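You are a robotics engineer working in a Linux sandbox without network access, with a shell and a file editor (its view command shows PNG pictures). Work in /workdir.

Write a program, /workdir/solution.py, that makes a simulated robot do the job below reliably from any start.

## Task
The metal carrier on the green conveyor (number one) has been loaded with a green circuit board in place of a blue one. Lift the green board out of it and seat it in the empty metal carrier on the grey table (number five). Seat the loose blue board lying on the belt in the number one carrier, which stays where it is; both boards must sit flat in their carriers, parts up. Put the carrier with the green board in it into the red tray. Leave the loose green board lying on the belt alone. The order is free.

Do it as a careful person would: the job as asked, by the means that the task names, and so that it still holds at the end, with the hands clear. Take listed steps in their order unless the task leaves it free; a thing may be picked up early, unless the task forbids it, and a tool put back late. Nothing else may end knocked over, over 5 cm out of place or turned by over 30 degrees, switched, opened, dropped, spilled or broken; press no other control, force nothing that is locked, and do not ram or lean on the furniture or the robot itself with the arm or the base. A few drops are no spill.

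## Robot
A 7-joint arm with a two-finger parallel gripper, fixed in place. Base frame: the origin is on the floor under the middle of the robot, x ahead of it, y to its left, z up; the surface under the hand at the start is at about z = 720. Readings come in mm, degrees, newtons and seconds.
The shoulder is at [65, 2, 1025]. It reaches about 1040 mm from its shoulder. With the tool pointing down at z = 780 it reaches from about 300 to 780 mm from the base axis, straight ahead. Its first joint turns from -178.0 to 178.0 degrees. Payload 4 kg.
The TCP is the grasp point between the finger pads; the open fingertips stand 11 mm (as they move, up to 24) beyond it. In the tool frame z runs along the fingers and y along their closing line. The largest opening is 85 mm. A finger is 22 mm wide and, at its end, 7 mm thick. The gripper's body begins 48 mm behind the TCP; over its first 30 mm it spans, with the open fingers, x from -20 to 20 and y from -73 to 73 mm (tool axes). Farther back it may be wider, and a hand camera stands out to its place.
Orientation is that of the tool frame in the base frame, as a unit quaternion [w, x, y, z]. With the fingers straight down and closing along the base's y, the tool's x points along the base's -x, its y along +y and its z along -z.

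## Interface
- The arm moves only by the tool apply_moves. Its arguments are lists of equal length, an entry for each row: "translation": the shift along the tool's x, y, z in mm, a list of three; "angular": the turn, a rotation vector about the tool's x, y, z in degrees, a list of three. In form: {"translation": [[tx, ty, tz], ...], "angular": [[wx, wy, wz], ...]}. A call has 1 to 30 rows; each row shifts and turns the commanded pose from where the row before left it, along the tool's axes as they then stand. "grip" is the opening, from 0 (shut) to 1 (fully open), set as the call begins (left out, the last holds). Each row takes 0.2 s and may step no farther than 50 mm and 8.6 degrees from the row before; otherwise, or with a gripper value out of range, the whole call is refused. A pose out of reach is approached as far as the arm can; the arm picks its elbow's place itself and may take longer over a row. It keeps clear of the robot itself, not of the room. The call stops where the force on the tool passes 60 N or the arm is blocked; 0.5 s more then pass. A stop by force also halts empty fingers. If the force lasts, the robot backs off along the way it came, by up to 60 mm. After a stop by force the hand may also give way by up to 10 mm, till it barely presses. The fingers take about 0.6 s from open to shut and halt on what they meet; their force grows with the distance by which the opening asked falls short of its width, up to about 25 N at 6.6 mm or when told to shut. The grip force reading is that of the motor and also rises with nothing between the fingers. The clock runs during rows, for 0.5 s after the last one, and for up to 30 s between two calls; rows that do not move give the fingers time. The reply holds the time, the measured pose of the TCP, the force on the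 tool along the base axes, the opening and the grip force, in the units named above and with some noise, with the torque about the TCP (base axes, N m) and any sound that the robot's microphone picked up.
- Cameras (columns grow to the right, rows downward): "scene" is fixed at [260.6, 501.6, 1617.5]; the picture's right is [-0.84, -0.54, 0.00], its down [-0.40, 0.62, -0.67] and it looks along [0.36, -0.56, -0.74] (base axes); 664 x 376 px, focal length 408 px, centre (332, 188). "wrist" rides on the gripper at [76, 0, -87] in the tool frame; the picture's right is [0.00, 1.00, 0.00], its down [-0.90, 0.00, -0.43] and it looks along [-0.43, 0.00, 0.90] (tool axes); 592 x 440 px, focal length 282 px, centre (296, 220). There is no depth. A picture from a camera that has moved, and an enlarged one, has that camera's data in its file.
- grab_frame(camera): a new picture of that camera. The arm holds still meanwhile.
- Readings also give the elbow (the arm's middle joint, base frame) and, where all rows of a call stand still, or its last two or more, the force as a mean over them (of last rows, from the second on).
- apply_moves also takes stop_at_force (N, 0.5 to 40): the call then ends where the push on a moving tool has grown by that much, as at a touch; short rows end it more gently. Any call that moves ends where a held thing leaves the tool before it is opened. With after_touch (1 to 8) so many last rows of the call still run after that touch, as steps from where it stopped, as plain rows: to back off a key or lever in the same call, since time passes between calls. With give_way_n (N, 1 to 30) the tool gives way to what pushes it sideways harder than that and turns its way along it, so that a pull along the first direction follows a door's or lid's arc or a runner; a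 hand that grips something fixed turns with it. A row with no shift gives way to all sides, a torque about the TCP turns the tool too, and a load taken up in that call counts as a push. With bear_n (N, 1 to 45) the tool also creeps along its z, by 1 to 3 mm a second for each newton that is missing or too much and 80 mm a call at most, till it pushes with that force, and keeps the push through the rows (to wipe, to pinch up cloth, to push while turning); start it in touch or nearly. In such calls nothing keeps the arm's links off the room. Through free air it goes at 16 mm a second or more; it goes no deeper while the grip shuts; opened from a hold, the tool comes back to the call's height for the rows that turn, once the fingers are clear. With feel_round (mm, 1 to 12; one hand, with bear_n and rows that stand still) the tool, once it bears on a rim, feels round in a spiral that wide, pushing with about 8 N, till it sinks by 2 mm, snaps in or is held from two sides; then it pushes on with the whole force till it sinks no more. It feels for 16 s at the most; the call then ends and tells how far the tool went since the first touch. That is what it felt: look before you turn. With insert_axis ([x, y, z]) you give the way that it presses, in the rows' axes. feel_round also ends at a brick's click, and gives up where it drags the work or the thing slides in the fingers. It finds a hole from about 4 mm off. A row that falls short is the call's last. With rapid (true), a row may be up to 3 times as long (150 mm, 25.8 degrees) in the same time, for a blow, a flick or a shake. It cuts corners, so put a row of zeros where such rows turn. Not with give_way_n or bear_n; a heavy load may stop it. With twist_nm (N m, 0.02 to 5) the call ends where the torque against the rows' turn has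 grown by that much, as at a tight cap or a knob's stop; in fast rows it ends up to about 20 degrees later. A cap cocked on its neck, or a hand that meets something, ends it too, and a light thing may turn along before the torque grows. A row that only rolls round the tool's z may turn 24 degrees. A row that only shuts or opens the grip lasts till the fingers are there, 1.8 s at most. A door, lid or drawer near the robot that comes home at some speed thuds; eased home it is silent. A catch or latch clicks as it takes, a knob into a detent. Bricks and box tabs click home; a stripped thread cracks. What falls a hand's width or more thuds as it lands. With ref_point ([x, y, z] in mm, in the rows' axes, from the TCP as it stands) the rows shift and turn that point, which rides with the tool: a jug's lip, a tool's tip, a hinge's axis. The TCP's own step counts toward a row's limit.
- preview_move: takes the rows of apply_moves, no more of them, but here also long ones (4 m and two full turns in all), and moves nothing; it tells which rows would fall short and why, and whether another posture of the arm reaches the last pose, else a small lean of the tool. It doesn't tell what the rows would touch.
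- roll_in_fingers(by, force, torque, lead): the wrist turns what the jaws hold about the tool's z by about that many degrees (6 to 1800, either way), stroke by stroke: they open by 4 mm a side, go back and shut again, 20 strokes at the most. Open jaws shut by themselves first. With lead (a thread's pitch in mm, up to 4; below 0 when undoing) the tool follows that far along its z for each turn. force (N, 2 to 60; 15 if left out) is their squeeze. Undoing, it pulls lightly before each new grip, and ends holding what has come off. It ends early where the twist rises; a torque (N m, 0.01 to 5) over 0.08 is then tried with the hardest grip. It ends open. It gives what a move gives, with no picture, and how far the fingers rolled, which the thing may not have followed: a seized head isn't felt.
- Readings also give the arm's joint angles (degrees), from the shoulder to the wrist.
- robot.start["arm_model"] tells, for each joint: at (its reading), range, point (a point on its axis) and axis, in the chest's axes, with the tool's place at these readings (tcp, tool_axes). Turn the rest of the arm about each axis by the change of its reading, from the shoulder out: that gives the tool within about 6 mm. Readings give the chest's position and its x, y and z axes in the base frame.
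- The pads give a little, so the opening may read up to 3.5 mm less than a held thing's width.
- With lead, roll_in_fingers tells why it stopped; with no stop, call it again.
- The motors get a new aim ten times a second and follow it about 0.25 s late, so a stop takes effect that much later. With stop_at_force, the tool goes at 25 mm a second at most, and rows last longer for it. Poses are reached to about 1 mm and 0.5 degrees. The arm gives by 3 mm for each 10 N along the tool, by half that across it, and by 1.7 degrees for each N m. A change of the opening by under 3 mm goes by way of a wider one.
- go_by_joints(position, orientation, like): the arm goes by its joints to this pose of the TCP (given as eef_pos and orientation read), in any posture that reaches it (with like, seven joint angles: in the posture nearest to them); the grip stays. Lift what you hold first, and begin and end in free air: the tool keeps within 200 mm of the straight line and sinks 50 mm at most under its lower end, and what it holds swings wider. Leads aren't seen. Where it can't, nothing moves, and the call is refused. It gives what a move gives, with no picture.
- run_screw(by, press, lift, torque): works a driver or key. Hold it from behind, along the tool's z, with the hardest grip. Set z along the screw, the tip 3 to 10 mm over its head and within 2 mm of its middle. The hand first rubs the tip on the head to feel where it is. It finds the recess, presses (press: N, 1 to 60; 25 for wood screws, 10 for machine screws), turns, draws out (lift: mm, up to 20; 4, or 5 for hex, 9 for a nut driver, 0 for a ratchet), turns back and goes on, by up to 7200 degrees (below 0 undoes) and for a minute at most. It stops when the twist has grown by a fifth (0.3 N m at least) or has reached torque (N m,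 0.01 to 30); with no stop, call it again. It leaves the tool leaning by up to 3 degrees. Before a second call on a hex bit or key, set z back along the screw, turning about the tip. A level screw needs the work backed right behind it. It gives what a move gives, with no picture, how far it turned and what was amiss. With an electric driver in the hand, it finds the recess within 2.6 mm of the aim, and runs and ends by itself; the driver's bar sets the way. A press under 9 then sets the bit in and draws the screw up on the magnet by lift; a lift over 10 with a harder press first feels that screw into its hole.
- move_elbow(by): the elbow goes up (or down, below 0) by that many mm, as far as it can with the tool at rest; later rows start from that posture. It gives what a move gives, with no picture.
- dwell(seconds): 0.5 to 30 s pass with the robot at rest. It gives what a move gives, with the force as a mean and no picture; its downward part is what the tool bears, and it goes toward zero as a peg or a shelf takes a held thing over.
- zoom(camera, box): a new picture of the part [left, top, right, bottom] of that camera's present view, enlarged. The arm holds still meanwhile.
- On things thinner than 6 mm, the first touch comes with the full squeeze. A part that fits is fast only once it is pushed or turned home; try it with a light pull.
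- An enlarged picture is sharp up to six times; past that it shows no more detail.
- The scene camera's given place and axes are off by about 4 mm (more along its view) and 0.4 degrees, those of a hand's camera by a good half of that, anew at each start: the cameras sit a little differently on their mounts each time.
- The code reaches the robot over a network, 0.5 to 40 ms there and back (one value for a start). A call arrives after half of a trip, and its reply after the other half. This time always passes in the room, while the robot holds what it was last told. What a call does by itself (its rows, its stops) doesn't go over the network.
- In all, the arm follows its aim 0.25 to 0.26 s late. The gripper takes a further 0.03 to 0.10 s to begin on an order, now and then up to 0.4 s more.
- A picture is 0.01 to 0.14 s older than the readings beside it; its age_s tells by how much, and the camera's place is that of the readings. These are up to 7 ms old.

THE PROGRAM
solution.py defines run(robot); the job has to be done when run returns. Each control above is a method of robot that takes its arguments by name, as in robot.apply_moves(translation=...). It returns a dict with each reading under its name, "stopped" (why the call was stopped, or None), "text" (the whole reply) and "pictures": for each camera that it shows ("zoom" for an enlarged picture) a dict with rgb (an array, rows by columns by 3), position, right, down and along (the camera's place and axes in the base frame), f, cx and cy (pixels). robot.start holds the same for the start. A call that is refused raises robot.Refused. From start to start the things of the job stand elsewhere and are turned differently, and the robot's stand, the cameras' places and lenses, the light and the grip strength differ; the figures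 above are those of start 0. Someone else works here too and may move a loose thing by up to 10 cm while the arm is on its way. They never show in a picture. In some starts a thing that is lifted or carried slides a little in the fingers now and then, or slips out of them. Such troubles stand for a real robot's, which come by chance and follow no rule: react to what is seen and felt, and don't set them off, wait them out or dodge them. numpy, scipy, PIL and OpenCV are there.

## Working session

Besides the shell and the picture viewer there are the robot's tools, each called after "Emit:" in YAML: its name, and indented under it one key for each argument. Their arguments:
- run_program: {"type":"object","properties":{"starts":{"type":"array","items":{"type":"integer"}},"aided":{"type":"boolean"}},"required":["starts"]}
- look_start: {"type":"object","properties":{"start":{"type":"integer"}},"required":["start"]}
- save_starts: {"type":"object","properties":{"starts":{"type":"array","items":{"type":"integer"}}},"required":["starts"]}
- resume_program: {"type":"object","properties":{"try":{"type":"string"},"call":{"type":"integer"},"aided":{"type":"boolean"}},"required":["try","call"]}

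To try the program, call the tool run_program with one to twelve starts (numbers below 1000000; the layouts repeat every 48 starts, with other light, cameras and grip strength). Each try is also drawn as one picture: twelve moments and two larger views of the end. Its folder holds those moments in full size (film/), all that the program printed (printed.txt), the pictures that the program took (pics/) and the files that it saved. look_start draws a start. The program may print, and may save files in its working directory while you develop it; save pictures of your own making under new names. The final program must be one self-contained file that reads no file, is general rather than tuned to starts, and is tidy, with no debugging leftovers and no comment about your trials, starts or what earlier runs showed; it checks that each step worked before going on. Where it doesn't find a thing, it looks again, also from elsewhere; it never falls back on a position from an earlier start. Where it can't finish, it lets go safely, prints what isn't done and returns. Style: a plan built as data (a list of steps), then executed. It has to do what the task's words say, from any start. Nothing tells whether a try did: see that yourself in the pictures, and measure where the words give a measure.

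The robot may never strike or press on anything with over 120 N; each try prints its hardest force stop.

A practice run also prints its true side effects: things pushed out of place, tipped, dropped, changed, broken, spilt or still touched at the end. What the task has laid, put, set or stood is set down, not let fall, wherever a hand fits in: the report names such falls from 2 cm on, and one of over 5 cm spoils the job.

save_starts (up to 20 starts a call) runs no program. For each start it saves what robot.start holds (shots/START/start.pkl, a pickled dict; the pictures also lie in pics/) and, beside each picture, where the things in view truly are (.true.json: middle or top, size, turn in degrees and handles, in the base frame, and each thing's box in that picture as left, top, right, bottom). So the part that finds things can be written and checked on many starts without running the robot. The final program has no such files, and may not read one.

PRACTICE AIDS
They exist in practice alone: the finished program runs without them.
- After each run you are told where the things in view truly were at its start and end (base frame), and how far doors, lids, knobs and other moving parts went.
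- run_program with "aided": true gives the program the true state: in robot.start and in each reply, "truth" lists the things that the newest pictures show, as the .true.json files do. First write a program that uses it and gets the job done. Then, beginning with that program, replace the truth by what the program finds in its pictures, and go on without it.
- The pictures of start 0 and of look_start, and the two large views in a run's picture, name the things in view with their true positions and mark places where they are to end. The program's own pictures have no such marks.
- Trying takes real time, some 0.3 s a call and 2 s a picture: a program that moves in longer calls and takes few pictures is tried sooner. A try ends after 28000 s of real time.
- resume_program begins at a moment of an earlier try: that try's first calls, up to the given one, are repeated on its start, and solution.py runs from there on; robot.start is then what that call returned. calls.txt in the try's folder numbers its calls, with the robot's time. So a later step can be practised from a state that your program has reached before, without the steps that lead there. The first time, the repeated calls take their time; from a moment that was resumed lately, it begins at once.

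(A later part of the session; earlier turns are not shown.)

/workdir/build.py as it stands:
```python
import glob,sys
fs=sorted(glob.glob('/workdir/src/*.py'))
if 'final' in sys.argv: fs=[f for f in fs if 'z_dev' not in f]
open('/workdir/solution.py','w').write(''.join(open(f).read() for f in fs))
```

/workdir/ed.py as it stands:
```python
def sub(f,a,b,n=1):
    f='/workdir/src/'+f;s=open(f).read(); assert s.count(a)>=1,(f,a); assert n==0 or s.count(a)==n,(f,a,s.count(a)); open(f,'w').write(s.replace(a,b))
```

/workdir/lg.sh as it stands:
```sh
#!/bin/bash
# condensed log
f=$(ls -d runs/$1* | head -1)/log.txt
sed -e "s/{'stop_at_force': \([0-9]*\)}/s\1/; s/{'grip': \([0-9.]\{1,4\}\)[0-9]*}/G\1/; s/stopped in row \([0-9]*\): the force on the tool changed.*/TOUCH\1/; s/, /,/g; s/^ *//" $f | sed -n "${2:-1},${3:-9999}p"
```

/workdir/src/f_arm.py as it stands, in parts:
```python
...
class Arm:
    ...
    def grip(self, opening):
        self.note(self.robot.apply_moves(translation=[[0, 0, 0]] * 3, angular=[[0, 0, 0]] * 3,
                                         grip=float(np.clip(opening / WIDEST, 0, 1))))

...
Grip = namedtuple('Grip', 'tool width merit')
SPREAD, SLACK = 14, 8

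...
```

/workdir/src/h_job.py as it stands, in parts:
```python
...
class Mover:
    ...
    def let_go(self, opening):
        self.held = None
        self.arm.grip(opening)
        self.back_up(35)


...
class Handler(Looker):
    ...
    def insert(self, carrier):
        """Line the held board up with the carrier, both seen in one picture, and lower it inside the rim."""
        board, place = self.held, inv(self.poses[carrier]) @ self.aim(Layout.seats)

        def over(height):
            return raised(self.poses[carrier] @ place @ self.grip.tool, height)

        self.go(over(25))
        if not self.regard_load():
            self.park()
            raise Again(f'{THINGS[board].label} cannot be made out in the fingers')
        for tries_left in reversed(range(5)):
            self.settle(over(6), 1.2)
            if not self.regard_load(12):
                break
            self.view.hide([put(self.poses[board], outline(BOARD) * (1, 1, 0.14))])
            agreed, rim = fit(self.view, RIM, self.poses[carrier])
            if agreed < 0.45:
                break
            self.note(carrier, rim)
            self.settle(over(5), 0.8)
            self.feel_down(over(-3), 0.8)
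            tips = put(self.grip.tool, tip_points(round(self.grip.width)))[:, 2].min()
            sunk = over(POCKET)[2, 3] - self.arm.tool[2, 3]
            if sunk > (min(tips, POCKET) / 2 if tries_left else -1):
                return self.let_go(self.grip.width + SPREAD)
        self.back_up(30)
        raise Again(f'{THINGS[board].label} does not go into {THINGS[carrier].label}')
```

View /workdir/v/a.png

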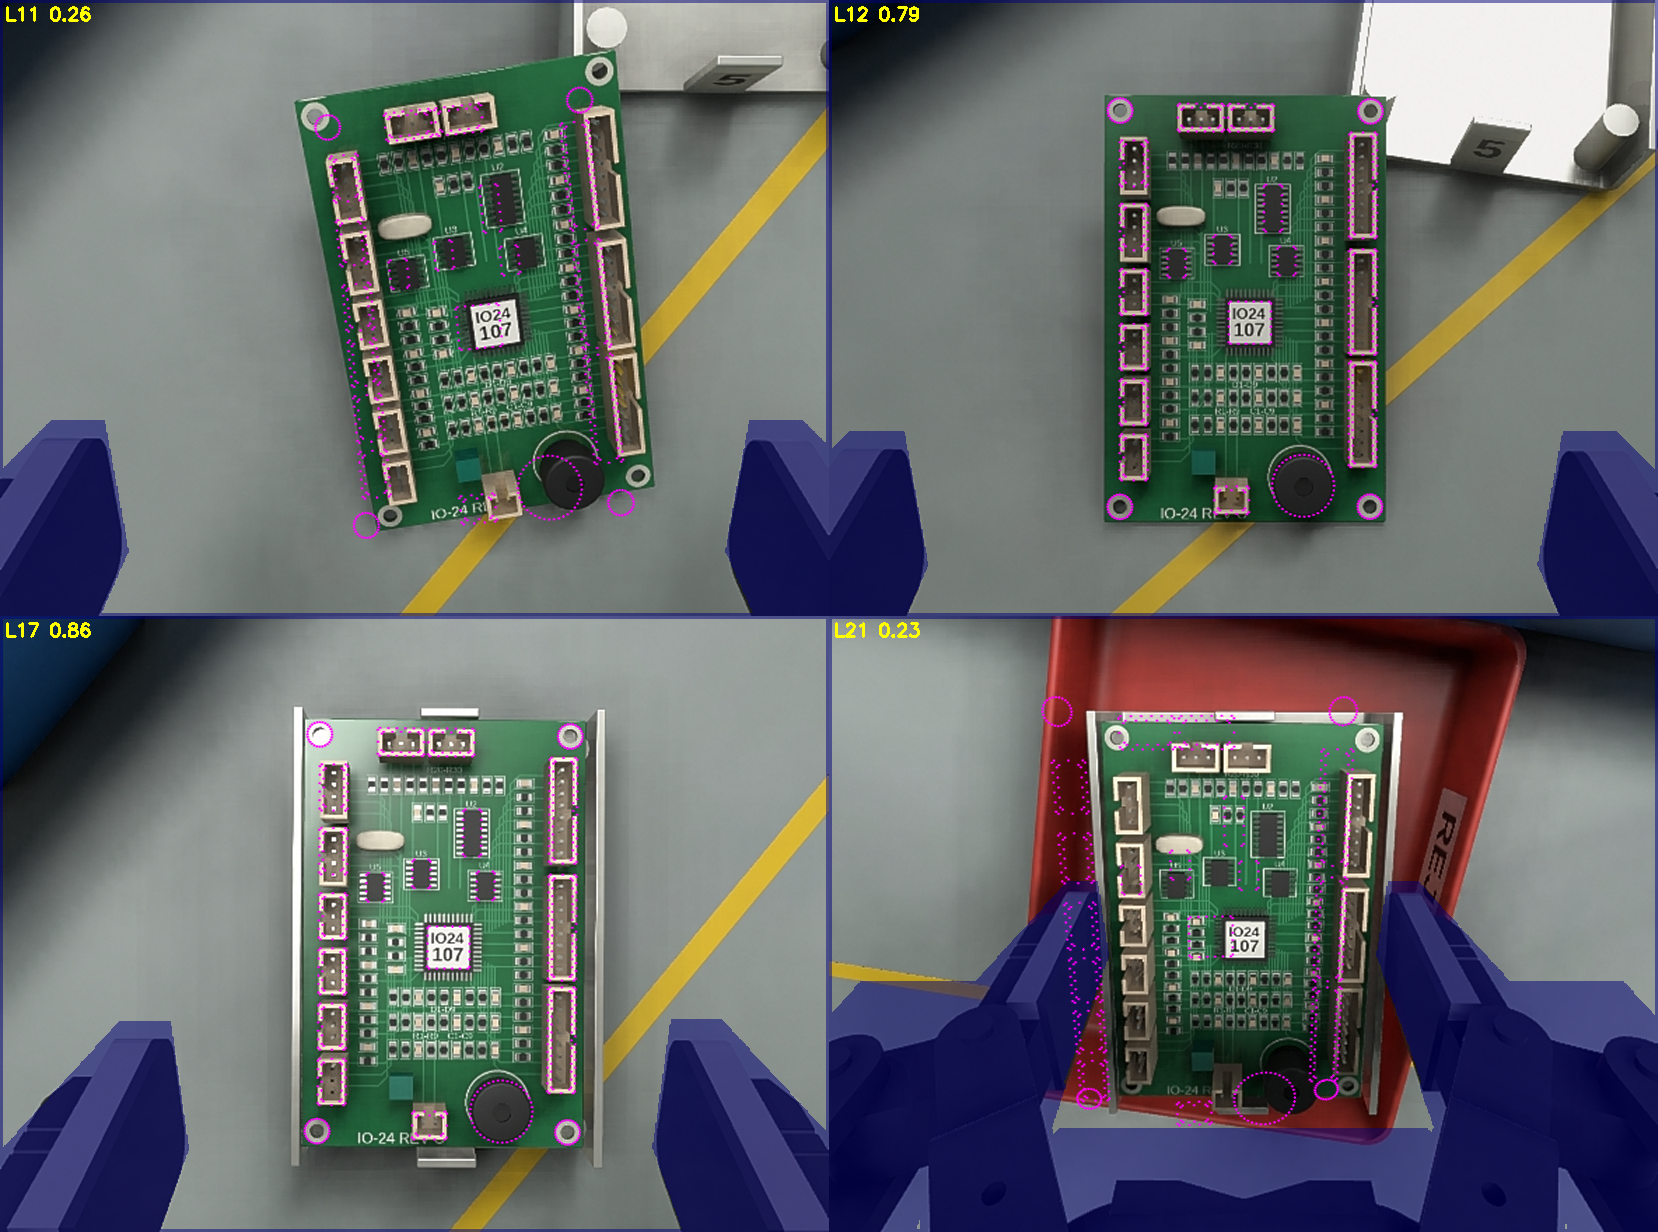

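```bash
cd /workdir && python3 - <<'E'
from ed import sub
sub('f_arm.py','SPREAD, SLACK = 14, 8','SPREAD, SLACK, EASED = 14, 8, 5')
sub('h_job.py','                return self.let_go(self.grip.width + SPREAD)','                return self.let_go(self.grip.width + EASED)')
E
python3 build.py
```

```text
(no output)
```

Emit:
run_program:
  starts: [3,4,5,6,7,8,9,12,13,15]

```text
start 3: the program ran to its end; ended at 237 s after 123 calls; force stops 0; side effects: none; picture: runs/015_start3/film.png
truly, at the start (base frame, mm): circuit board middle [853.0, -158.0, 878.0], turned -90.0 degrees; seat of the number five carrier top [474.0, -57.0, 743.0], turned 62.0 degrees; circuit board middle [879.0, 111.0, 857.0], turned -126.0 degrees; seat of the number one carrier top [853.0, -158.0, 873.0], turned -90.0 degrees; number five board carrier middle [474.0, -57.0, 733.0], turned 62.0 degrees; reject tray top [501.0, -303.0, 723.0], turned 73.0 degrees; left switch lead middle [674.0, 67.0, 853.0]; left cylinder cable middle [682.0, 109.0, 851.0]; black stop button middle [500.0, 130.0, 779.0], slid to -0.0 (shut 0.0, open 5.0); red emergency stop middle [595.0, 135.0, 799.0], slid to 0.0 (shut 0.0, open 8.0); left fibre loop middle [689.0, 11.0, 830.0]; left second amplifier lead middle [691.0, -67.0, 846.0]; left near clamp jaw middle [739.0, 85.0, 870.0], slid to 0.3 (shut 0.0, open 60.0); green start button middle [500.0, 190.0, 779.0], slid to -0.0 (shut 0.0, open 5.0); station selector middle [500.0, 255.0, 784.0], turned to 60.0 degrees (shut 0.0, open 120.0); left amplifier lead middle [686.0, 243.0, 814.0]
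truly, at the end (base frame, mm): circuit board middle [502.0, -303.0, 752.0], turned 153.0 degrees; seat of the number five carrier top [502.0, -302.0, 747.0], turned -27.0 degrees; circuit board middle [853.0, -161.0, 878.0], turned -89.0 degrees; seat of the number one carrier top [853.0, -162.0, 873.0], turned -89.0 degrees; number five board carrier middle [502.0, -302.0, 737.0], turned -27.0 degrees; reject tray top [501.0, -303.0, 723.0], turned 73.0 degrees; number one board carrier middle [853.0, -162.0, 863.0], turned -89.0 degrees; left far clamp jaw middle [938.0, -72.0, 870.0], slid to 0.0 (shut 0.0, open 55.0); left second amplifier lead middle [691.0, -67.0, 846.0]; right amplifier lead middle [686.0, -257.0, 814.0]; left near clamp jaw middle [739.0, 85.0, 870.0], slid to 0.3 (shut 0.0, open 60.0); right near clamp jaw middle [739.0, -415.0, 870.0], slid to 0.3 (shut 0.0, open 60.0); right cylinder cable middle [682.0, -391.0, 851.0]; right switch lead middle [674.0, -433.0, 853.0]; circuit board middle [832.0, -485.0, 857.0], turned -82.0 degrees; red emergency stop middle [595.0, 135.0, 799.0], slid to 0.0 (shut 0.0, open 8.0)
truly, parts that move: black stop button slides from 0 (shut) to 5 (open) mm: -0 at the start, -0 to -0 on the way, -0 at the end; red emergency stop slides from 0 (shut) to 8 (open) mm: 0 at the start, 0 to 0 on the way, 0 at the end; left near clamp jaw slides from 0 (shut) to 60 (open) mm: 0.3 at the start, 0.3 to 0.3 on the way, 0.3 at the end; green start button slides from 0 (shut) to 5 (open) mm: -0 at the start, -0 to -0 on the way, -0 at the end; station selector turns from 0 (shut) to 120 (open) degrees: 60 at the start, 60 to 60 on the way, 60 at the end; right near clamp jaw slides from 0 (shut) to 60 (open) mm: 0.3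 at the start, 0.3 to 0.3 on the way, 0.3 at the end; left far clamp jaw slides from 0 (shut) to 55 (open) mm: 0 at the start, 0 to 0 on the way, 0 at the end; right far clamp jaw slides from 0 (shut) to 55 (open) mm: 0 at the start, 0 to 0 on the way, 0 at the end

start 4: the program ran to its end; ended at 180 s after 91 calls; force stops 0; side effects: none; picture: runs/015_start4/film.png
truly, at the start (base frame, mm): circuit board middle [853.0, 70.0, 878.0], turned -90.0 degrees; seat of the number five carrier top [519.0, 169.0, 743.0], turned -32.0 degrees; circuit board middle [837.0, 334.0, 857.0], turned 151.0 degrees; seat of the number one carrier top [853.0, 70.0, 873.0], turned -90.0 degrees; number five board carrier middle [519.0, 169.0, 733.0], turned -32.0 degrees; reject tray top [452.0, -203.0, 723.0], turned -34.0 degrees
truly, at the end (base frame, mm): circuit board middle [452.0, -202.0, 752.0], turned -134.0 degrees; seat of the number five carrier top [452.0, -202.0, 747.0], turned -134.0 degrees; circuit board middle [852.0, 69.0, 878.0], turned 90.0 degrees; seat of the number one carrier top [851.0, 68.0, 873.0], turned -90.0 degrees; number five board carrier middle [452.0, -202.0, 737.0], turned -134.0 degrees; reject tray top [452.0, -203.0, 723.0], turned -34.0 degrees; number one board carrier middle [851.0, 68.0, 863.0], turned -90.0 degrees; right amplifier lead middle [686.0, 43.0, 814.0]; left far clamp jaw middle [939.0, 228.0, 870.0], slid to 0.0 (shut 0.0, open 55.0); right near clamp jaw middle [739.0, -115.0, 870.0], slid to 0.3 (shut 0.0, open 60.0); right cylinder cable middle [682.0, -91.0, 851.0]; right switch lead middle [674.0, -133.0, 853.0]; left near clamp jaw middle [739.0, 385.0, 870.0], slid to 0.3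 (shut 0.0, open 60.0); circuit board middle [832.0, -257.0, 857.0], turned -82.0 degrees; left switch lead middle [674.0, 367.0, 853.0]; right far clamp jaw middle [938.0, -272.0, 870.0], slid to 0.0 (shut 0.0, open 55.0)
truly, parts that move: right near clamp jaw slides from 0 (shut) to 60 (open) mm: 0.3 at the start, 0.3 to 0.3 on the way, 0.3 at the end; left far clamp jaw slides from 0 (shut) to 55 (open) mm: 0 at the start, 0 to 0 on the way, 0 at the end; right far clamp jaw slides from 0 (shut) to 55 (open) mm: 0 at the start, 0 to 0 on the way, 0 at the end; left near clamp jaw slides from 0 (shut) to 60 (open) mm: 0.3 at the start, 0.3 to 0.3 on the way, 0.3 at the end; red emergency stop slides from 0 (shut) to 8 (open) mm: 0 at the start, 0 to 0 on the way, 0 at the end; green start button slides from 0 (shut) to 5 (open) mm: -0 at the start, -0 to -0 on the way, -0 at the end

start 5: the program ran to its end; ended at 309 s after 175 calls; force stops 0; side effects: none; picture: runs/015_start5/film.png
truly, at the start (base frame, mm): circuit board middle [853.0, -79.0, 878.0], turned -90.0 degrees; seat of the number five carrier top [461.0, -28.0, 743.0], turned 154.0 degrees; circuit board middle [845.0, 191.0, 857.0], turned -144.0 degrees; seat of the number one carrier top [853.0, -79.0, 873.0], turned -90.0 degrees; number five board carrier middle [461.0, -28.0, 733.0], turned 154.0 degrees; reject tray top [466.0, -312.0, 723.0], turned 1.0 degrees; right cylinder cable middle [682.0, -291.0, 851.0]; right switch lead middle [674.0, -333.0, 853.0]; right amplifier lead middle [686.0, -157.0, 814.0]; reject tray middle [466.0, -312.0, 737.0], turned 1.0 degrees; right near clamp jaw middle [739.0, -315.0, 870.0], slid to 0.3 (shut 0.0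, open 60.0)
truly, at the end (base frame, mm): circuit board middle [467.0, -312.0, 752.0], turned -99.0 degrees; seat of the number five carrier top [467.0, -313.0, 747.0], turned 81.0 degrees; circuit board middle [853.0, -80.0, 878.0], turned -90.0 degrees; seat of the number one carrier top [853.0, -79.0, 873.0], turned -90.0 degrees; number five board carrier middle [467.0, -313.0, 737.0], turned 81.0 degrees; reject tray top [466.0, -312.0, 723.0], turned 1.0 degrees; number one board carrier middle [853.0, -79.0, 863.0], turned -90.0 degrees; left far clamp jaw middle [938.0, 28.0, 870.0], slid to 0.0 (shut 0.0, open 55.0); left second amplifier lead middle [691.0, 33.0, 846.0]; right amplifier lead middle [686.0, -157.0, 814.0]; right near clamp jaw middle [739.0, -315.0, 870.0], slid to 0.3 (shut 0.0, open 60.0); left near clamp jaw middle [739.0, 185.0, 870.0], slid to 0.3 (shut 0.0, open 60.0); left switch lead middle [674.0, 167.0, 853.0]; left cylinder cable middle [682.0, 209.0, 851.0]; circuit board middle [832.0, -406.0, 857.0], turned -82.0 degrees; right far clamp jaw middle [938.0, -472.0, 870.0], slid to 0.0 (shut 0.0, open 55.0)
truly, parts that move: right near clamp jaw slides from 0 (shut) to 60 (open) mm: 0.3 at the start, 0.3 to 0.3 on the way, 0.3 at the end; black stop button slides from 0 (shut) to 5 (open) mm: -0 at the start, -0 to -0 on the way, -0 at the end; red emergency stop slides from 0 (shut) to 8 (open) mm: 0 at the start, 0 to 0 on the way, 0 at the end; left near clamp jaw slides from 0 (shut) to 60 (open) mm: 0.3 at the start, 0.3 to 0.3 on the way, 0.3 at the end; green start button slides from 0 (shut) to 5 (open) mm: -0 at the start, -0 to -0 on the way, -0 at the end; left far clamp jaw slides from 0 (shut) to 55 (open) mm: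 0 at the start, 0 to 0 on the way, 0 at the end; right far clamp jaw slides from 0 (shut) to 55 (open) mm: 0 at the start, 0 to 0 on the way, 0 at the end; station selector turns from 0 (shut) to 120 (open) degrees: 60 at the start, 60 to 60 on the way, 60 at the end
  did not work: the green board slipped out of the fingers
  did not work: carrier five slipped out of the fingers
  did not work: carrier five slipped out of the fingers
  did not work: carrier five slipped out of the fingers

start 6: the program ran to its end; ended at 230 s after 127 calls; force stops 0; side effects: none; picture: runs/015_start6/film.png
truly, at the start (base frame, mm): circuit board middle [853.0, -154.0, 878.0], turned -90.0 degrees; seat of the number five carrier top [446.0, -5.0, 743.0], turned -66.0 degrees; circuit board middle [847.0, 253.0, 857.0], turned 149.0 degrees; seat of the number one carrier top [853.0, -154.0, 873.0], turned -90.0 degrees; number five board carrier middle [446.0, -5.0, 733.0], turned -66.0 degrees; reject tray top [476.0, -308.0, 723.0], turned 147.0 degrees; black stop button middle [500.0, 130.0, 779.0], slid to -0.0 (shut 0.0, open 5.0); left switch lead middle [674.0, 67.0, 853.0]; green start button middle [500.0, 190.0, 779.0], slid to -0.0 (shut 0.0, open 5.0); red emergency stop middle [595.0, 135.0, 799.0], slid to 0.0 (shut 0.0, open 8.0); left cylinder cable middle [682.0, 109.0, 851.0]; station selector middle [500.0, 255.0, 784.0], turned to 60.0 degrees (shut 0.0, open 120.0); left fibre loop middle [689.0, 11.0, 830.0]; left near clamp jaw middle [739.0, 85.0, 870.0], slid to 0.3 (shut 0.0, open 60.0); left second amplifier lead middle [691.0, -67.0, 846.0]; speed dial middle [500.0, 325.0, 784.0], turned to 60.0 degrees (shut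 0.0, open 120.0)
truly, at the end (base frame, mm): circuit board middle [476.0, -309.0, 752.0], turned -134.0 degrees; seat of the number five carrier top [476.0, -309.0, 747.0], turned -134.0 degrees; circuit board middle [814.0, -184.0, 878.0], turned 91.0 degrees; seat of the number one carrier top [814.0, -183.0, 873.0], turned -89.0 degrees; number five board carrier middle [476.0, -309.0, 737.0], turned -134.0 degrees; reject tray top [476.0, -308.0, 723.0], turned 147.0 degrees; number one board carrier middle [814.0, -183.0, 863.0], turned -89.0 degrees; left second amplifier lead middle [691.0, -67.0, 846.0]; right amplifier lead middle [686.0, -257.0, 814.0]; left far clamp jaw middle [938.0, -72.0, 870.0], slid to 0.0 (shut 0.0, open 55.0); right near clamp jaw middle [739.0, -415.0, 870.0], slid to 0.3 (shut 0.0, open 60.0); right cylinder cable middle [682.0, -391.0, 851.0]; left near clamp jaw middle [739.0, 85.0, 870.0], slid to 0.3 (shut 0.0, open 60.0); right switch lead middle [674.0, -433.0, 853.0]; circuit board middle [832.0, -481.0, 857.0], turned -82.0 degrees; red emergency stop middle [595.0, 135.0, 799.0], slid to 0.0 (shut 0.0, open 8.0)
truly, parts that move: black stop button slides from 0 (shut) to 5 (open) mm: -0 at the start, -0 to -0 on the way, -0 at the end; green start button slides from 0 (shut) to 5 (open) mm: -0 at the start, -0 to -0 on the way, -0 at the end; red emergency stop slides from 0 (shut) to 8 (open) mm: 0 at the start, 0 to 0 on the way, 0 at the end; station selector turns from 0 (shut) to 120 (open) degrees: 60 at the start, 60 to 60 on the way, 60 at the end; left near clamp jaw slides from 0 (shut) to 60 (open) mm: 0.3 at the start, 0.3 to 0.3 on the way, 0.3 at the end; speed dial turns from 0 (shut) to 120 (open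) degrees: 60 at the start, 60 to 60 on the way, 60 at the end; right near clamp jaw slides from 0 (shut) to 60 (open) mm: 0.3 at the start, 0.3 to 0.3 on the way, 0.3 at the end; left far clamp jaw slides from 0 (shut) to 55 (open) mm: 0 at the start, 0 to 0 on the way, 0 at the end
  did not work: carrier one has moved
  did not work: the blue board has moved

start 7: the program ran to its end; ended at 264 s after 140 calls; force stops 0; side effects: none; picture: runs/015_start7/film.png
truly, at the start (base frame, mm): circuit board middle [830.0, -135.0, 878.0], turned -90.0 degrees; seat of the number five carrier top [476.0, -37.0, 743.0], turned -42.0 degrees; circuit board middle [825.0, 272.0, 857.0], turned -176.0 degrees; seat of the number one carrier top [830.0, -135.0, 873.0], turned -90.0 degrees; number five board carrier middle [476.0, -37.0, 733.0], turned -42.0 degrees; reject tray top [501.0, -192.0, 723.0], turned -7.0 degrees; left second amplifier lead middle [691.0, 133.0, 846.0]; left switch lead middle [674.0, 267.0, 853.0]; left fibre loop middle [689.0, 211.0, 830.0]; black stop button middle [500.0, 330.0, 779.0], slid to -0.0 (shut 0.0, open 5.0); right amplifier lead middle [686.0, -57.0, 814.0]; left cylinder cable middle [682.0, 309.0, 851.0]; red emergency stop middle [595.0, 335.0, 799.0], slid to 0.0 (shut 0.0, open 8.0); left near clamp jaw middle [739.0, 285.0, 870.0], slid to 0.3 (shut 0.0, open 60.0); green start button middle [500.0, 390.0, 779.0], slid to -0.0 (shut 0.0, open 5.0)
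truly, at the end (base frame, mm): circuit board middle [501.0, -193.0, 752.0], turned -107.0 degrees; seat of the number five carrier top [501.0, -192.0, 747.0], turned -107.0 degrees; circuit board middle [829.0, -137.0, 878.0], turned 90.0 degrees; seat of the number one carrier top [829.0, -138.0, 873.0], turned -90.0 degrees; number five board carrier middle [501.0, -192.0, 737.0], turned -107.0 degrees; reject tray top [501.0, -193.0, 723.0], turned -7.0 degrees; number one board carrier middle [829.0, -138.0, 863.0], turned -90.0 degrees; right near clamp jaw middle [739.0, -215.0, 870.0], slid to 0.3 (shut 0.0, open 60.0); right cylinder cable middle [682.0, -191.0, 851.0]; right switch lead middle [674.0, -233.0, 853.0]; right amplifier lead middle [686.0, -57.0, 814.0]; right fibre loop middle [690.0, -290.0, 829.0]; right far clamp jaw middle [938.0, -372.0, 870.0], slid to 0.0 (shut 0.0, open 55.0); left far clamp jaw middle [939.0, 128.0, 870.0], slid to 0.0 (shut 0.0, open 55.0); circuit board middle [809.0, -462.0, 857.0], turned -82.0 degrees; reject tray middle [501.0, -193.0, 737.0], turned -7.0 degrees
truly, parts that move: black stop button slides from 0 (shut) to 5 (open) mm: -0 at the start, -0 to -0 on the way, -0 at the end; red emergency stop slides from 0 (shut) to 8 (open) mm: 0 at the start, 0 to 0 on the way, 0 at the end; left near clamp jaw slides from 0 (shut) to 60 (open) mm: 0.3 at the start, 0.3 to 0.3 on the way, 0.3 at the end; green start button slides from 0 (shut) to 5 (open) mm: -0 at the start, -0 to -0 on the way, -0 at the end; right near clamp jaw slides from 0 (shut) to 60 (open) mm: 0.3 at the start, 0.3 to 0.3 on the way, 0.3 at the end; station selector turns from 0 (shut) to 120 (open) degrees: 60 at the start, 60 to 60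 on the way, 60 at the end; left far clamp jaw slides from 0 (shut) to 55 (open) mm: 0 at the start, 0 to 0 on the way, 0 at the end; right far clamp jaw slides from 0 (shut) to 55 (open) mm: 0 at the start, 0 to 0 on the way, 0 at the end
  did not work: the green board slipped out of the fingers
  did not work: the blue board slipped out of the fingers

start 8: the program ran to its end; ended at 213 s after 108 calls; force stops 0; side effects: none; picture: runs/015_start8/film.png
truly, at the start (base frame, mm): circuit board middle [853.0, -231.0, 878.0], turned -90.0 degrees; seat of the number five carrier top [537.0, -13.0, 743.0], turned -126.0 degrees; circuit board middle [831.0, 90.0, 857.0], turned 154.0 degrees; seat of the number one carrier top [853.0, -231.0, 873.0], turned -90.0 degrees; number five board carrier middle [537.0, -13.0, 733.0], turned -126.0 degrees; reject tray top [506.0, -453.0, 723.0], turned 89.0 degrees
truly, at the end (base frame, mm): circuit board middle [506.0, -454.0, 752.0], turned -171.0 degrees; seat of the number five carrier top [507.0, -454.0, 747.0], turned -171.0 degrees; circuit board middle [852.0, -228.0, 878.0], turned 90.0 degrees; seat of the number one carrier top [852.0, -227.0, 873.0], turned -90.0 degrees; number five board carrier middle [507.0, -454.0, 737.0], turned -171.0 degrees; reject tray top [506.0, -453.0, 723.0], turned 89.0 degrees; number one board carrier middle [852.0, -227.0, 863.0], turned -90.0 degrees; left far clamp jaw middle [938.0, -72.0, 870.0], slid to 0.0 (shut 0.0, open 55.0); right amplifier lead middle [686.0, -257.0, 814.0]; right near clamp jaw middle [739.0, -415.0, 870.0], slid to 0.3 (shut 0.0, open 60.0); left second amplifier lead middle [691.0, -67.0, 846.0];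 right cylinder cable middle [682.0, -391.0, 851.0]; right switch lead middle [674.0, -433.0, 853.0]; left near clamp jaw middle [739.0, 85.0, 870.0], slid to 0.3 (shut 0.0, open 60.0); right fibre loop middle [690.0, -490.0, 829.0]; left switch lead middle [674.0, 67.0, 853.0]
truly, parts that move: black stop button slides from 0 (shut) to 5 (open) mm: -0 at the start, -0 to -0 on the way, -0 at the end; red emergency stop slides from 0 (shut) to 8 (open) mm: 0 at the start, 0 to 0 on the way, 0 at the end; left near clamp jaw slides from 0 (shut) to 60 (open) mm: 0.3 at the start, 0.3 to 0.3 on the way, 0.3 at the end; green start button slides from 0 (shut) to 5 (open) mm: -0 at the start, -0 to -0 on the way, -0 at the end; station selector turns from 0 (shut) to 120 (open) degrees: 60 at the start, 60 to 60 on the way, 60 at the end; right near clamp jaw slides from 0 (shut) to 60 (open) mm: 0.3 at the start, 0.3 to 0.3 on the way, 0.3 at the end; left far clamp jaw slides from 0 (shut) to 55 (open) mm: 0 at the start, 0 to 0 on the way, 0 at the end; right far clamp jaw slides from 0 (shut) to 55 (open) mm: 0 at the start, 0 to 0 on the way, 0 at the end

start 9: the program ran to its end; ended at 202 s after 116 calls; force stops 0; side effects: none; picture: runs/015_start9/film.png
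truly, at the start (base frame, mm): circuit board middle [853.0, -31.0, 878.0], turned -90.0 degrees; seat of the number five carrier top [501.0, 199.0, 743.0], turned -85.0 degrees; circuit board middle [848.0, 223.0, 857.0], turned 32.0 degrees; seat of the number one carrier top [853.0, -31.0, 873.0], turned -90.0 degrees; number five board carrier middle [501.0, 199.0, 733.0], turned -85.0 degrees; reject tray top [487.0, -127.0, 723.0], turned -135.0 degrees; right amplifier lead middle [686.0, 93.0, 814.0]; left second amplifier lead middle [691.0, 283.0, 846.0]; right cylinder cable middle [682.0, -41.0, 851.0]; right switch lead middle [674.0, -83.0, 853.0]; right near clamp jaw middle [739.0, -65.0, 870.0], slid to 0.3 (shut 0.0, open 60.0); left fibre loop middle [689.0, 361.0, 830.0]; left switch lead middle [674.0, 417.0, 853.0]; right fibre loop middle [690.0, -140.0, 829.0]; left near clamp jaw middle [739.0, 435.0, 870.0], slid to 0.3 (shut 0.0, open 60.0); left cylinder cable middle [682.0, 459.0, 851.0]
truly, at the end (base frame, mm): circuit board middle [487.0, -126.0, 752.0], turned -35.0 degrees; seat of the number five carrier top [487.0, -125.0, 747.0], turned -35.0 degrees; circuit board middle [852.0, -30.0, 878.0], turned 90.0 degrees; seat of the number one carrier top [852.0, -30.0, 873.0], turned -90.0 degrees; number five board carrier middle [487.0, -125.0, 737.0], turned -35.0 degrees; number one board carrier middle [852.0, -30.0, 863.0], turned -90.0 degrees; right near clamp jaw middle [739.0, -65.0, 870.0], slid to 0.3 (shut 0.0, open 60.0); right cylinder cable middle [682.0, -41.0, 851.0]; right switch lead middle [674.0, -83.0, 853.0]; right far clamp jaw middle [938.0, -222.0, 870.0], slid to 0.0 (shut 0.0, open 55.0); right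 amplifier lead middle [686.0, 93.0, 814.0]; left far clamp jaw middle [939.0, 278.0, 870.0], slid to 0.0 (shut 0.0, open 55.0); circuit board middle [832.0, -358.0, 857.0], turned -82.0 degrees; reject tray middle [487.0, -127.0, 737.0], turned -135.0 degrees
truly, parts that move: right near clamp jaw slides from 0 (shut) to 60 (open) mm: 0.3 at the start, 0.3 to 0.3 on the way, 0.3 at the end; left near clamp jaw slides from 0 (shut) to 60 (open) mm: 0.3 at the start, 0.3 to 0.3 on the way, 0.3 at the end; left far clamp jaw slides from 0 (shut) to 55 (open) mm: 0 at the start, 0 to 0 on the way, 0 at the end; right far clamp jaw slides from 0 (shut) to 55 (open) mm: 0 at the start, 0 to 0 on the way, 0 at the end

start 12: the program ran to its end; ended at 203 s after 113 calls; force stops 0; side effects: none; picture: runs/015_start12/film.png
truly, at the start (base frame, mm): circuit board middle [853.0, -99.0, 878.0], turned -90.0 degrees; seat of the number five carrier top [455.0, 198.0, 743.0], turned 139.0 degrees; circuit board middle [808.0, 155.0, 857.0], turned 20.0 degrees; seat of the number one carrier top [853.0, -99.0, 873.0], turned -90.0 degrees; number five board carrier middle [455.0, 198.0, 733.0], turned 139.0 degrees; reject tray top [450.0, -75.0, 723.0], turned 44.0 degrees
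truly, at the end (base frame, mm): circuit board middle [450.0, -75.0, 752.0], turned -56.0 degrees; seat of the number five carrier top [450.0, -75.0, 747.0], turned 124.0 degrees; circuit board middle [851.0, -101.0, 878.0], turned 90.0 degrees; seat of the number one carrier top [851.0, -102.0, 873.0], turned -90.0 degrees; number five board carrier middle [450.0, -75.0, 737.0], turned 124.0 degrees; reject tray top [450.0, -75.0, 723.0], turned 44.0 degrees; number one board carrier middle [851.0, -102.0, 863.0], turned -90.0 degrees; right near clamp jaw middle [739.0, -115.0, 870.0], slid to 0.3 (shut 0.0, open 60.0); right cylinder cable middle [682.0, -91.0, 851.0]; right switch lead middle [674.0, -133.0, 853.0]; right far clamp jaw middle [938.0, -272.0, 870.0], slid to 0.0 (shut 0.0, open 55.0); right amplifier lead middle [686.0, 43.0, 814.0]; circuit board middle [832.0, -426.0, 857.0], turned -82.0 degrees; left far clamp jaw middle [939.0, 228.0, 870.0], slid to 0.0 (shut 0.0, open 55.0)
truly, parts that move: right near clamp jaw slides from 0 (shut) to 60 (open) mm: 0.3 at the start, 0.3 to 0.3 on the way, 0.3 at the end; left far clamp jaw slides from 0 (shut) to 55 (open) mm: 0 at the start, 0 to 0 on the way, 0 at the end; right far clamp jaw slides from 0 (shut) to 55 (open) mm: 0 at the start, 0 to 0 on the way, 0 at the end; left near clamp jaw slides from 0 (shut) to 60 (open) mm: 0.3 at the start, 0.3 to 0.3 on the way, 0.3 at the end; black stop button slides from 0 (shut) to 5 (open) mm: -0 at the start, -0 to -0 on the way, -0 at the end; red emergency stop slides from 0 (shut) to 8 (open) mm: 0 at the start, 0 to 0 on the way, 0 at the end

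start 13: the program ran to its end; ended at 210 s after 117 calls; force stops 0; side effects: none; picture: runs/015_start13/film.png
truly, at the start (base frame, mm): circuit board middle [853.0, 15.0, 878.0], turned -90.0 degrees; seat of the number five carrier top [516.0, 251.0, 743.0], turned -24.0 degrees; circuit board middle [818.0, 355.0, 857.0], turned 8.0 degrees; seat of the number one carrier top [853.0, 15.0, 873.0], turned -90.0 degrees; number five board carrier middle [516.0, 251.0, 733.0], turned -24.0 degrees; reject tray top [481.0, 4.0, 723.0], turned 87.0 degrees
truly, at the end (base frame, mm): circuit board middle [481.0, 4.0, 752.0], turned -173.0 degrees; seat of the number five carrier top [481.0, 4.0, 747.0], turned -173.0 degrees; circuit board middle [852.0, 16.0, 878.0], turned -90.0 degrees; seat of the number one carrier top [853.0, 17.0, 873.0], turned -90.0 degrees; number five board carrier middle [481.0, 4.0, 737.0], turned -173.0 degrees; reject tray top [481.0, 4.0, 723.0], turned 87.0 degrees; number one board carrier middle [853.0, 17.0, 863.0], turned -90.0 degrees; right near clamp jaw middle [739.0, -15.0, 870.0], slid to 0.3 (shut 0.0, open 60.0); right cylinder cable middle [682.0, 9.0, 851.0]; right switch lead middle [674.0, -33.0, 853.0]; right far clamp jaw middle [938.0, -172.0, 870.0], slid to 0.0 (shut 0.0, open 55.0); right amplifier lead middle [686.0, 143.0, 814.0]; left far clamp jaw middle [939.0, 328.0, 870.0], slid to 0.0 (shut 0.0, open 55.0); circuit board middle [832.0, -312.0, 857.0], turned -82.0 degrees; reject tray middle [481.0, 4.0, 737.0], turned 87.0 degrees
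truly, parts that move: right near clamp jaw slides from 0 (shut) to 60 (open) mm: 0.3 at the start, 0.3 to 0.3 on the way, 0.3 at the end; left far clamp jaw slides from 0 (shut) to 55 (open) mm: 0 at the start, 0 to 0 on the way, 0 at the end; right far clamp jaw slides from 0 (shut) to 55 (open) mm: 0 at the start, 0 to 0 on the way, 0 at the end; left near clamp jaw slides from 0 (shut) to 60 (open) mm: 0.3 at the start, 0.3 to 0.3 on the way, 0.3 at the end

start 15: the program ran to its end; ended at 194 s after 106 calls; force stops 0; side effects: none; picture: runs/015_start15/film.png
truly, at the start (base frame, mm): circuit board middle [853.0, -4.0, 878.0], turned -90.0 degrees; seat of the number five carrier top [449.0, 303.0, 743.0], turned -25.0 degrees; circuit board middle [825.0, 268.0, 857.0], turned -19.0 degrees; seat of the number one carrier top [853.0, -4.0, 873.0], turned -90.0 degrees; number five board carrier middle [449.0, 303.0, 733.0], turned -25.0 degrees; reject tray top [528.0, -106.0, 723.0], turned 84.0 degrees; black stop button middle [500.0, 430.0, 779.0], slid to -0.0 (shut 0.0, open 5.0); green start button middle [500.0, 490.0, 779.0], slid to -0.0 (shut 0.0, open 5.0); left switch lead middle [674.0, 367.0, 853.0]; red emergency stop middle [595.0, 435.0, 799.0], slid to 0.0 (shut 0.0, open 8.0); left cylinder cable middle [682.0, 409.0, 851.0]; station selector middle [500.0, 555.0, 784.0], turned to 60.0 degrees (shut 0.0, open 120.0); left fibre loop middle [689.0, 311.0, 830.0]; left second amplifier lead middle [691.0, 233.0, 846.0]; left near clamp jaw middle [739.0, 385.0, 870.0], slid to 0.3 (shut 0.0, open 60.0)
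truly, at the end (base frame, mm): circuit board middle [528.0, -106.0, 752.0], turned -96.0 degrees; seat of the number five carrier top [528.0, -107.0, 747.0], turned -96.0 degrees; circuit board middle [853.0, -4.0, 878.0], turned -90.0 degrees; seat of the number one carrier top [853.0, -4.0, 873.0], turned -90.0 degrees; number five board carrier middle [528.0, -107.0, 737.0], turned -96.0 degrees; reject tray top [528.0, -106.0, 723.0], turned 84.0 degrees; number one board carrier middle [853.0, -4.0, 863.0], turned -90.0 degrees; right near clamp jaw middle [739.0, -115.0, 870.0], slid to 0.3 (shut 0.0, open 60.0); right cylinder cable middle [682.0, -91.0, 851.0]; right amplifier lead middle [686.0, 43.0, 814.0]; right switch lead middle [674.0, -133.0, 853.0]; left far clamp jaw middle [939.0, 228.0, 870.0], slid to 0.0 (shut 0.0, open 55.0); right far clamp jaw middle [938.0, -272.0, 870.0], slid to 0.0 (shut 0.0, open 55.0); circuit board middle [832.0, -331.0, 857.0], turned -82.0 degrees; reject tray middle [528.0, -106.0, 737.0], turned 84.0 degrees; left near clamp jaw middle [739.0, 385.0, 870.0], slid to 0.3 (shut 0.0, open 60.0)
truly, parts that move: black stop button slides from 0 (shut) to 5 (open) mm: -0 at the start, -0 to -0 on the way, -0 at the end; green start button slides from 0 (shut) to 5 (open) mm: -0 at the start, -0 to -0 on the way, -0 at the end; red emergency stop slides from 0 (shut) to 8 (open) mm: 0 at the start, 0 to 0 on the way, 0 at the end; station selector turns from 0 (shut) to 120 (open) degrees: 60 at the start, 60 to 60 on the way, 60 at the end; left near clamp jaw slides from 0 (shut) to 60 (open) mm: 0.3 at the start, 0.3 to 0.3 on the way, 0.3 at the end; right near clamp jaw slides from 0 (shut) to 60 (open) mm: 0.3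 at the start, 0.3 to 0.3 on the way, 0.3 at the end; left far clamp jaw slides from 0 (shut) to 55 (open) mm: 0 at the start, 0 to 0 on the way, 0 at the end; right far clamp jaw slides from 0 (shut) to 55 (open) mm: 0 at the start, 0 to 0 on the way, 0 at the end
  did not work: the green board slipped out of the fingers
```

```bash
cd /workdir && ./lg.sh 015_start6 | grep -v '^sweep' | sed 's/ q\[.*\] / /' | cut -c1-150 | sed -n '1,200p' | grep -n '' | sed -n '14,48p;84,150p'
```

```text
14:#13 t45 n14  [820.9,-171.8,958.1] F[0.7,-0.2,-0.3] g85.3  
15:L6 board q0.87 (852.5 -154.2 873.8 y-90.1 t0.1) from (852.4 -153.8 873.0 y-90.0 t0.0) s2.8
16:#15 t48 n12  [814.5,-146.0,956.5] F[0.2,-0.6,0.0] g85.3  
17:L7 board q0.85 (852.3 -153.8 873.8 y-90.0 t0.1) from (852.4 -153.8 873.0 y-90.0 t0.0) s3.0
18:#17 t51 n12  [830.3,-125.5,957.3] F[-0.1,0.7,0.1] g85.3  
19:L8 board q0.85 (852.7 -153.5 873.9 y-90.0 t0.1) from (852.4 -153.8 873.0 y-90.0 t0.0) s2.9
20:make room round carrier five
21:PICK five w68 m1.00 at (445.3 -5.3 720.0 y-66.1 t0.0) tips 6.0 tool (445.3 -5.3 743.1 y-156.1 t0.0)
22:#19 t54 n3 G1.0 [830.3,-125.5,957.5] F[-0.4,-0.1,-0.1] g85.3  
23:#20 t60 n25  [450.5,-1.6,830.6] F[1.0,-0.3,-0.2] g85.3  
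24:L9 carrier q0.89 (445.8 -5.2 720.1 y-66.1 t0.2) from (445.3 -5.3 720.0 y-66.1 t0.0) s3.1
25:#22 t61 n3 G0.96 [450.5,-1.6,830.7] F[0.5,0.3,0.3] g82.1  
26:#23 t63 n6  [445.5,-6.1,781.1] F[-0.1,0.1,0.4] g82.1  
27:#24 t65 n8 s5 [445.0,-4.7,757.2] F[-0.2,0.1,0.8] g82.1  
28:#25 t66 n5 s5 [445.3,-4.9,744.2] F[0.5,0.2,0.2] g82.1  
29:#26 t67 n1 s5 [445.5,-4.9,744.4] F[0.5,-0.5,-0.2] g82.1  
30:#27 t68 n1 s5 [445.5,-4.9,743.1] F[0.8,0.1,0.2] g82.1  
31:#28 t69 n3 G0.0 [445.4,-4.8,743.2] F[-0.8,-0.3,1.2] g68.3  
32:#29 t71 n7  [445.8,-5.0,753.4] F[-0.5,0.1,-0.4] g68.3  
33:#30 t76 n15  [446.6,-13.1,788.7] F[0.8,0.7,-1.0] g68.3  
34:L10 carrier q0.76 (446.7 -12.6 765.7 y-15.4 t0.4) from (447.1 -13.1 765.5 y-15.4 t0.2) s3.1
35:INHAND True [-0.5   0.41  0.19] [-0.05 -0.36  0.05]
36:#32 t77 n2 s5 [446.2,-13.6,782.8] F[-0.5,0.0,-1.0] g68.3  
37:#33 t80 n10 s5 [446.1,-13.4,751.9] F[0.0,0.0,-1.2] g68.3  
38:#34 t82 n19 s3 [445.5,-12.9,743.6] F[-0.2,0.0,0.8] g68.3 TOUCH11
39:#35 t84 n3 G0.89 [445.6,-13.0,743.6] F[-0.6,0.5,-0.5] g76.2  
40:#36 t86 n10  [446.4,-13.1,780.9] F[0.0,0.8,-0.2] g76.2  
41:#37 t89 n9  [437.3,-42.7,825.5] F[1.1,0.4,0.5] g76.2  
42:L11 carrier q0.86 (445.7 -13.0 719.9 y-14.9 t0.3) from (445.5 -12.2 720.0 y-15.0 t0.0) s2.9
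43:seat the green board in carrier five
44:PICK green w54 m1.00 at (853.0 -153.9 873.0 y-90.0 t0.0) tips 3.0 tool (851.2 -154.4 899.3 y180.0 t25.0)
45:#39 t90 n3 G1.0 [437.2,-42.7,825.4] F[-0.3,0.1,-0.5] g85.4  
46:#40 t96 n25  [822.7,-153.5,961.3] F[-0.2,-0.3,-0.5] g85.4  
47:L12 board q0.84 (853.0 -153.9 873.1 y-90.0 t0.0) from (853.0 -153.9 873.0 y-90.0 t0.0) s3.2
48:#42 t97 n3 G0.8 [822.6,-153.5,961.5] F[-0.2,-0.2,0.7] g68.3  
84:#72 t144 n7  [444.6,-11.5,752.9] F[-0.2,0.9,-1.1] g68.2  
85:#73 t150 n29  [475.2,-310.8,817.4] F[0.0,0.5,-1.1] g68.2  
86:L20 tray q0.98 (476.0 -308.1 720.0 y-33.4 t0.0) from (475.3 -309.2 720.0 y-33.4 t0.0) s1.9
87:#75 t152 n5  [474.8,-309.7,791.7] F[-0.3,0.7,-0.9] g68.2  
88:L21 board q0.77 (474.5 -308.9 791.4 y-133.2 t0.5) from (474.5 -308.9 791.2 y-133.4 t0.4) s3.6
89:INHAND True [ 0.02 -0.08  0.21] [-0.09 -0.18  0.19]
90:#77 t153 n2 s5 [475.4,-309.5,787.2] F[0.1,-0.3,-1.8] g68.2  
91:#78 t156 n10 s5 [475.9,-308.8,756.6] F[-0.1,-0.4,-1.2] g68.2  
92:#79 t158 n19 s3 [476.6,-309.2,747.8] F[-0.3,-0.4,0.3] g68.2 TOUCH12
93:#80 t160 n3 G0.89 [476.6,-309.2,747.8] F[0.7,0.1,-1.4] g76.6  
94:#81 t162 n10  [477.0,-308.0,783.8] F[-0.1,-0.4,0.6] g76.6  
95:#82 t165 n9  [453.6,-287.2,834.8] F[0.5,0.2,0.4] g76.6  
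96:L22 board q0.86 (475.9 -308.4 747.1 y-133.7 t0.0) from (476.3 -308.4 747.0 y-133.4 t0.0) s3.2
97:L23 rim q0.89 (475.6 -308.5 724.0 y-133.7 t0.0) from (475.9 -308.4 724.0 y-133.7 t0.0) s2.9
98:seat the blue board in carrier one
99:PICK blue w54 m0.88 at (847.0 253.7 851.0 y148.5 t0.0) tips 1.5 tool (843.5 249.0 875.7 y-121.5 t35.0)
100:#84 t166 n3 G1.0 [453.7,-287.2,834.7] F[0.2,-0.3,0.0] g85.2  
101:#85 t173 n30  [803.6,192.5,953.1] F[-0.1,0.3,-1.0] g85.2  
102:#86 t175 n6  [823.1,214.3,932.5] F[-0.5,-0.1,-0.5] g85.2  
103:L24 board q0.86 (846.9 253.2 851.1 y148.5 t0.2) from (847.0 253.7 851.0 y148.5 t0.0) s3.3
104:#88 t176 n3 G0.8 [823.4,214.6,933.7] F[0.3,-1.0,0.1] g68.5  
105:#89 t178 n5  [844.0,248.0,910.4] F[-0.1,-0.1,-0.3] g68.5  
106:#90 t180 n7 s5 [844.1,247.7,890.3] F[0.8,-0.2,0.5] g68.5  
107:#91 t181 n5 s5 [843.7,248.5,877.0] F[0.3,-0.9,0.7] g68.5  
108:#92 t182 n1 s5 [843.7,248.5,877.3] F[-0.3,-0.3,-0.1] g68.5  
109:#93 t183 n1 s5 [843.6,248.3,876.2] F[-0.9,0.4,0.0] g68.5  
110:#94 t184 n3 G0.0 [843.5,248.5,875.9] F[0.2,0.5,-0.2] g53.7  
111:#95 t186 n7  [842.5,247.0,886.0] F[-0.1,0.1,0.1] g53.7  
112:#96 t190 n19  [811.9,-52.0,918.6] F[0.4,-0.6,-0.5] g53.7  
113:L25 carrier q0.40 (853.3 -153.0 850.2 y-90.6 t1.2) from (853.0 -153.9 850.0 y-90.0 t0.0) s2.9
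114:#98 t192 n7  [813.5,-54.3,998.7] F[-0.1,0.2,-0.9] g53.7  
115:L26 carrier q0.95 (852.7 -153.7 850.7 y90.1 t0.5) from (853.1 -153.7 850.0 y90.0 t0.0) s3.0
116:#101 t195 n7  [812.7,-53.0,919.6] F[-1.0,0.3,0.2] g53.7  
117:L27 carrier q0.90 (852.5 -153.9 850.4 y90.0 t0.2) from (852.6 -154.1 850.0 y90.0 t0.0) s2.9
118:did not work: carrier one has moved
119:seat the blue board in carrier one
120:#103 t196 n4  [812.7,-53.0,919.8] F[0.1,-0.7,0.3] g53.7  
121:L28 carrier q0.90 (852.6 -153.9 850.4 y90.0 t0.2) from (852.6 -154.2 850.0 y90.0 t0.0) s2.9
122:#105 t199 n8  [848.1,-154.8,920.5] F[0.4,-0.1,-0.4] g53.7  
123:L29 board q0.84 (854.3 -155.1 896.1 y89.7 t0.2) from (853.9 -155.2 895.6 y89.8 t0.0) s3.1
124:INHAND True [ 0.17 -0.4   0.51] [-0.06  0.11 -0.11]
125:#107 t200 n6 s5 [845.4,-152.0,904.8] F[0.3,-0.8,0.4] g53.7  
126:#108 t201 n1 s5 [846.7,-154.0,902.7] F[-0.5,0.3,-1.0] g53.7  
127:L30 board q0.83 (853.0 -154.0 878.4 y90.2 t0.6) from (852.8 -153.9 878.3 y90.2 t0.6) s3.4
128:INHAND True [-0.07 -0.17  0.07] [0.16 0.06 0.03]
129:L31 rim q0.96 (853.2 -153.8 850.0 y89.9 t0.0) from (852.7 -154.2 850.0 y89.9 t0.0) s2.8
130:#110 t202 n1 s5 [848.0,-154.1,902.4] F[0.1,-0.8,-0.6] g53.7  
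131:#111 t203 n1 s5 [847.0,-153.8,901.9] F[0.4,0.0,0.8] g53.7  
132:#112 t206 n16 s3 [847.3,-153.6,898.0] F[0.6,0.2,1.4] g53.7 TOUCH12
133:#113 t207 n3 G0.69 [848.2,-153.5,897.6] F[-0.7,0.5,-1.1] g59.0  
134:#114 t210 n10  [847.4,-154.4,932.5] F[-0.8,-0.2,-1.7] g59.0  
135:#115 t211 n6  [821.2,-154.7,962.0] F[-0.3,-0.3,-1.5] g59.0  
136:L32 board q0.16 (840.6 -154.6 869.9 y89.7 t4.7) from (853.7 -153.9 873.7 y89.8 t0.2) s3.2
137:PRINT q0.87 (822.3 -155.1 937.4 y90.2 t10.2)
138:L33 rim q1.00 (817.3 -154.7 915.2 y90.3 t10.3) from (818.2 -155.0 914.8 y90.2 t10.2) s4.1
139:seat the blue board in carrier one
140:PICK blue w54 m0.90 at (822.3 -155.1 937.4 y90.2 t10.2) tips 3.0 tool (821.2 -154.7 964.2 y-179.8 t24.8)
141:#117 t213 n3 G1.0 [821.2,-154.8,962.1] F[0.4,0.4,-0.1] g85.2  
142:#118 t215 n6  [791.8,-155.4,1027.1] F[-0.5,-0.9,0.4] g85.2  
143:L34 board q0.11 (810.3 -165.0 938.8 y81.0 t11.9) from (822.3 -155.1 937.4 y90.2 t10.2) s3.3
144:PRINT q0.87 (813.3 -184.3 873.0 y91.1 t0.6)
145:did not work: the blue board has moved
146:inspect the work
147:#120 t216 n3 G1.0 [791.8,-155.3,1026.9] F[-0.4,0.4,-0.3] g85.2  
148:#121 t221 n21  [451.8,-289.7,865.8] F[0.3,-0.8,0.1] g85.2  
149:L35 tray q0.99 (475.7 -307.8 720.0 y-33.5 t0.0) from (476.1 -308.0 720.0 y-33.4 t0.0) s1.9
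150:#123 t222 n5  [450.8,-290.8,835.1] F[-0.1,0.8,0.2] g85.2  
```

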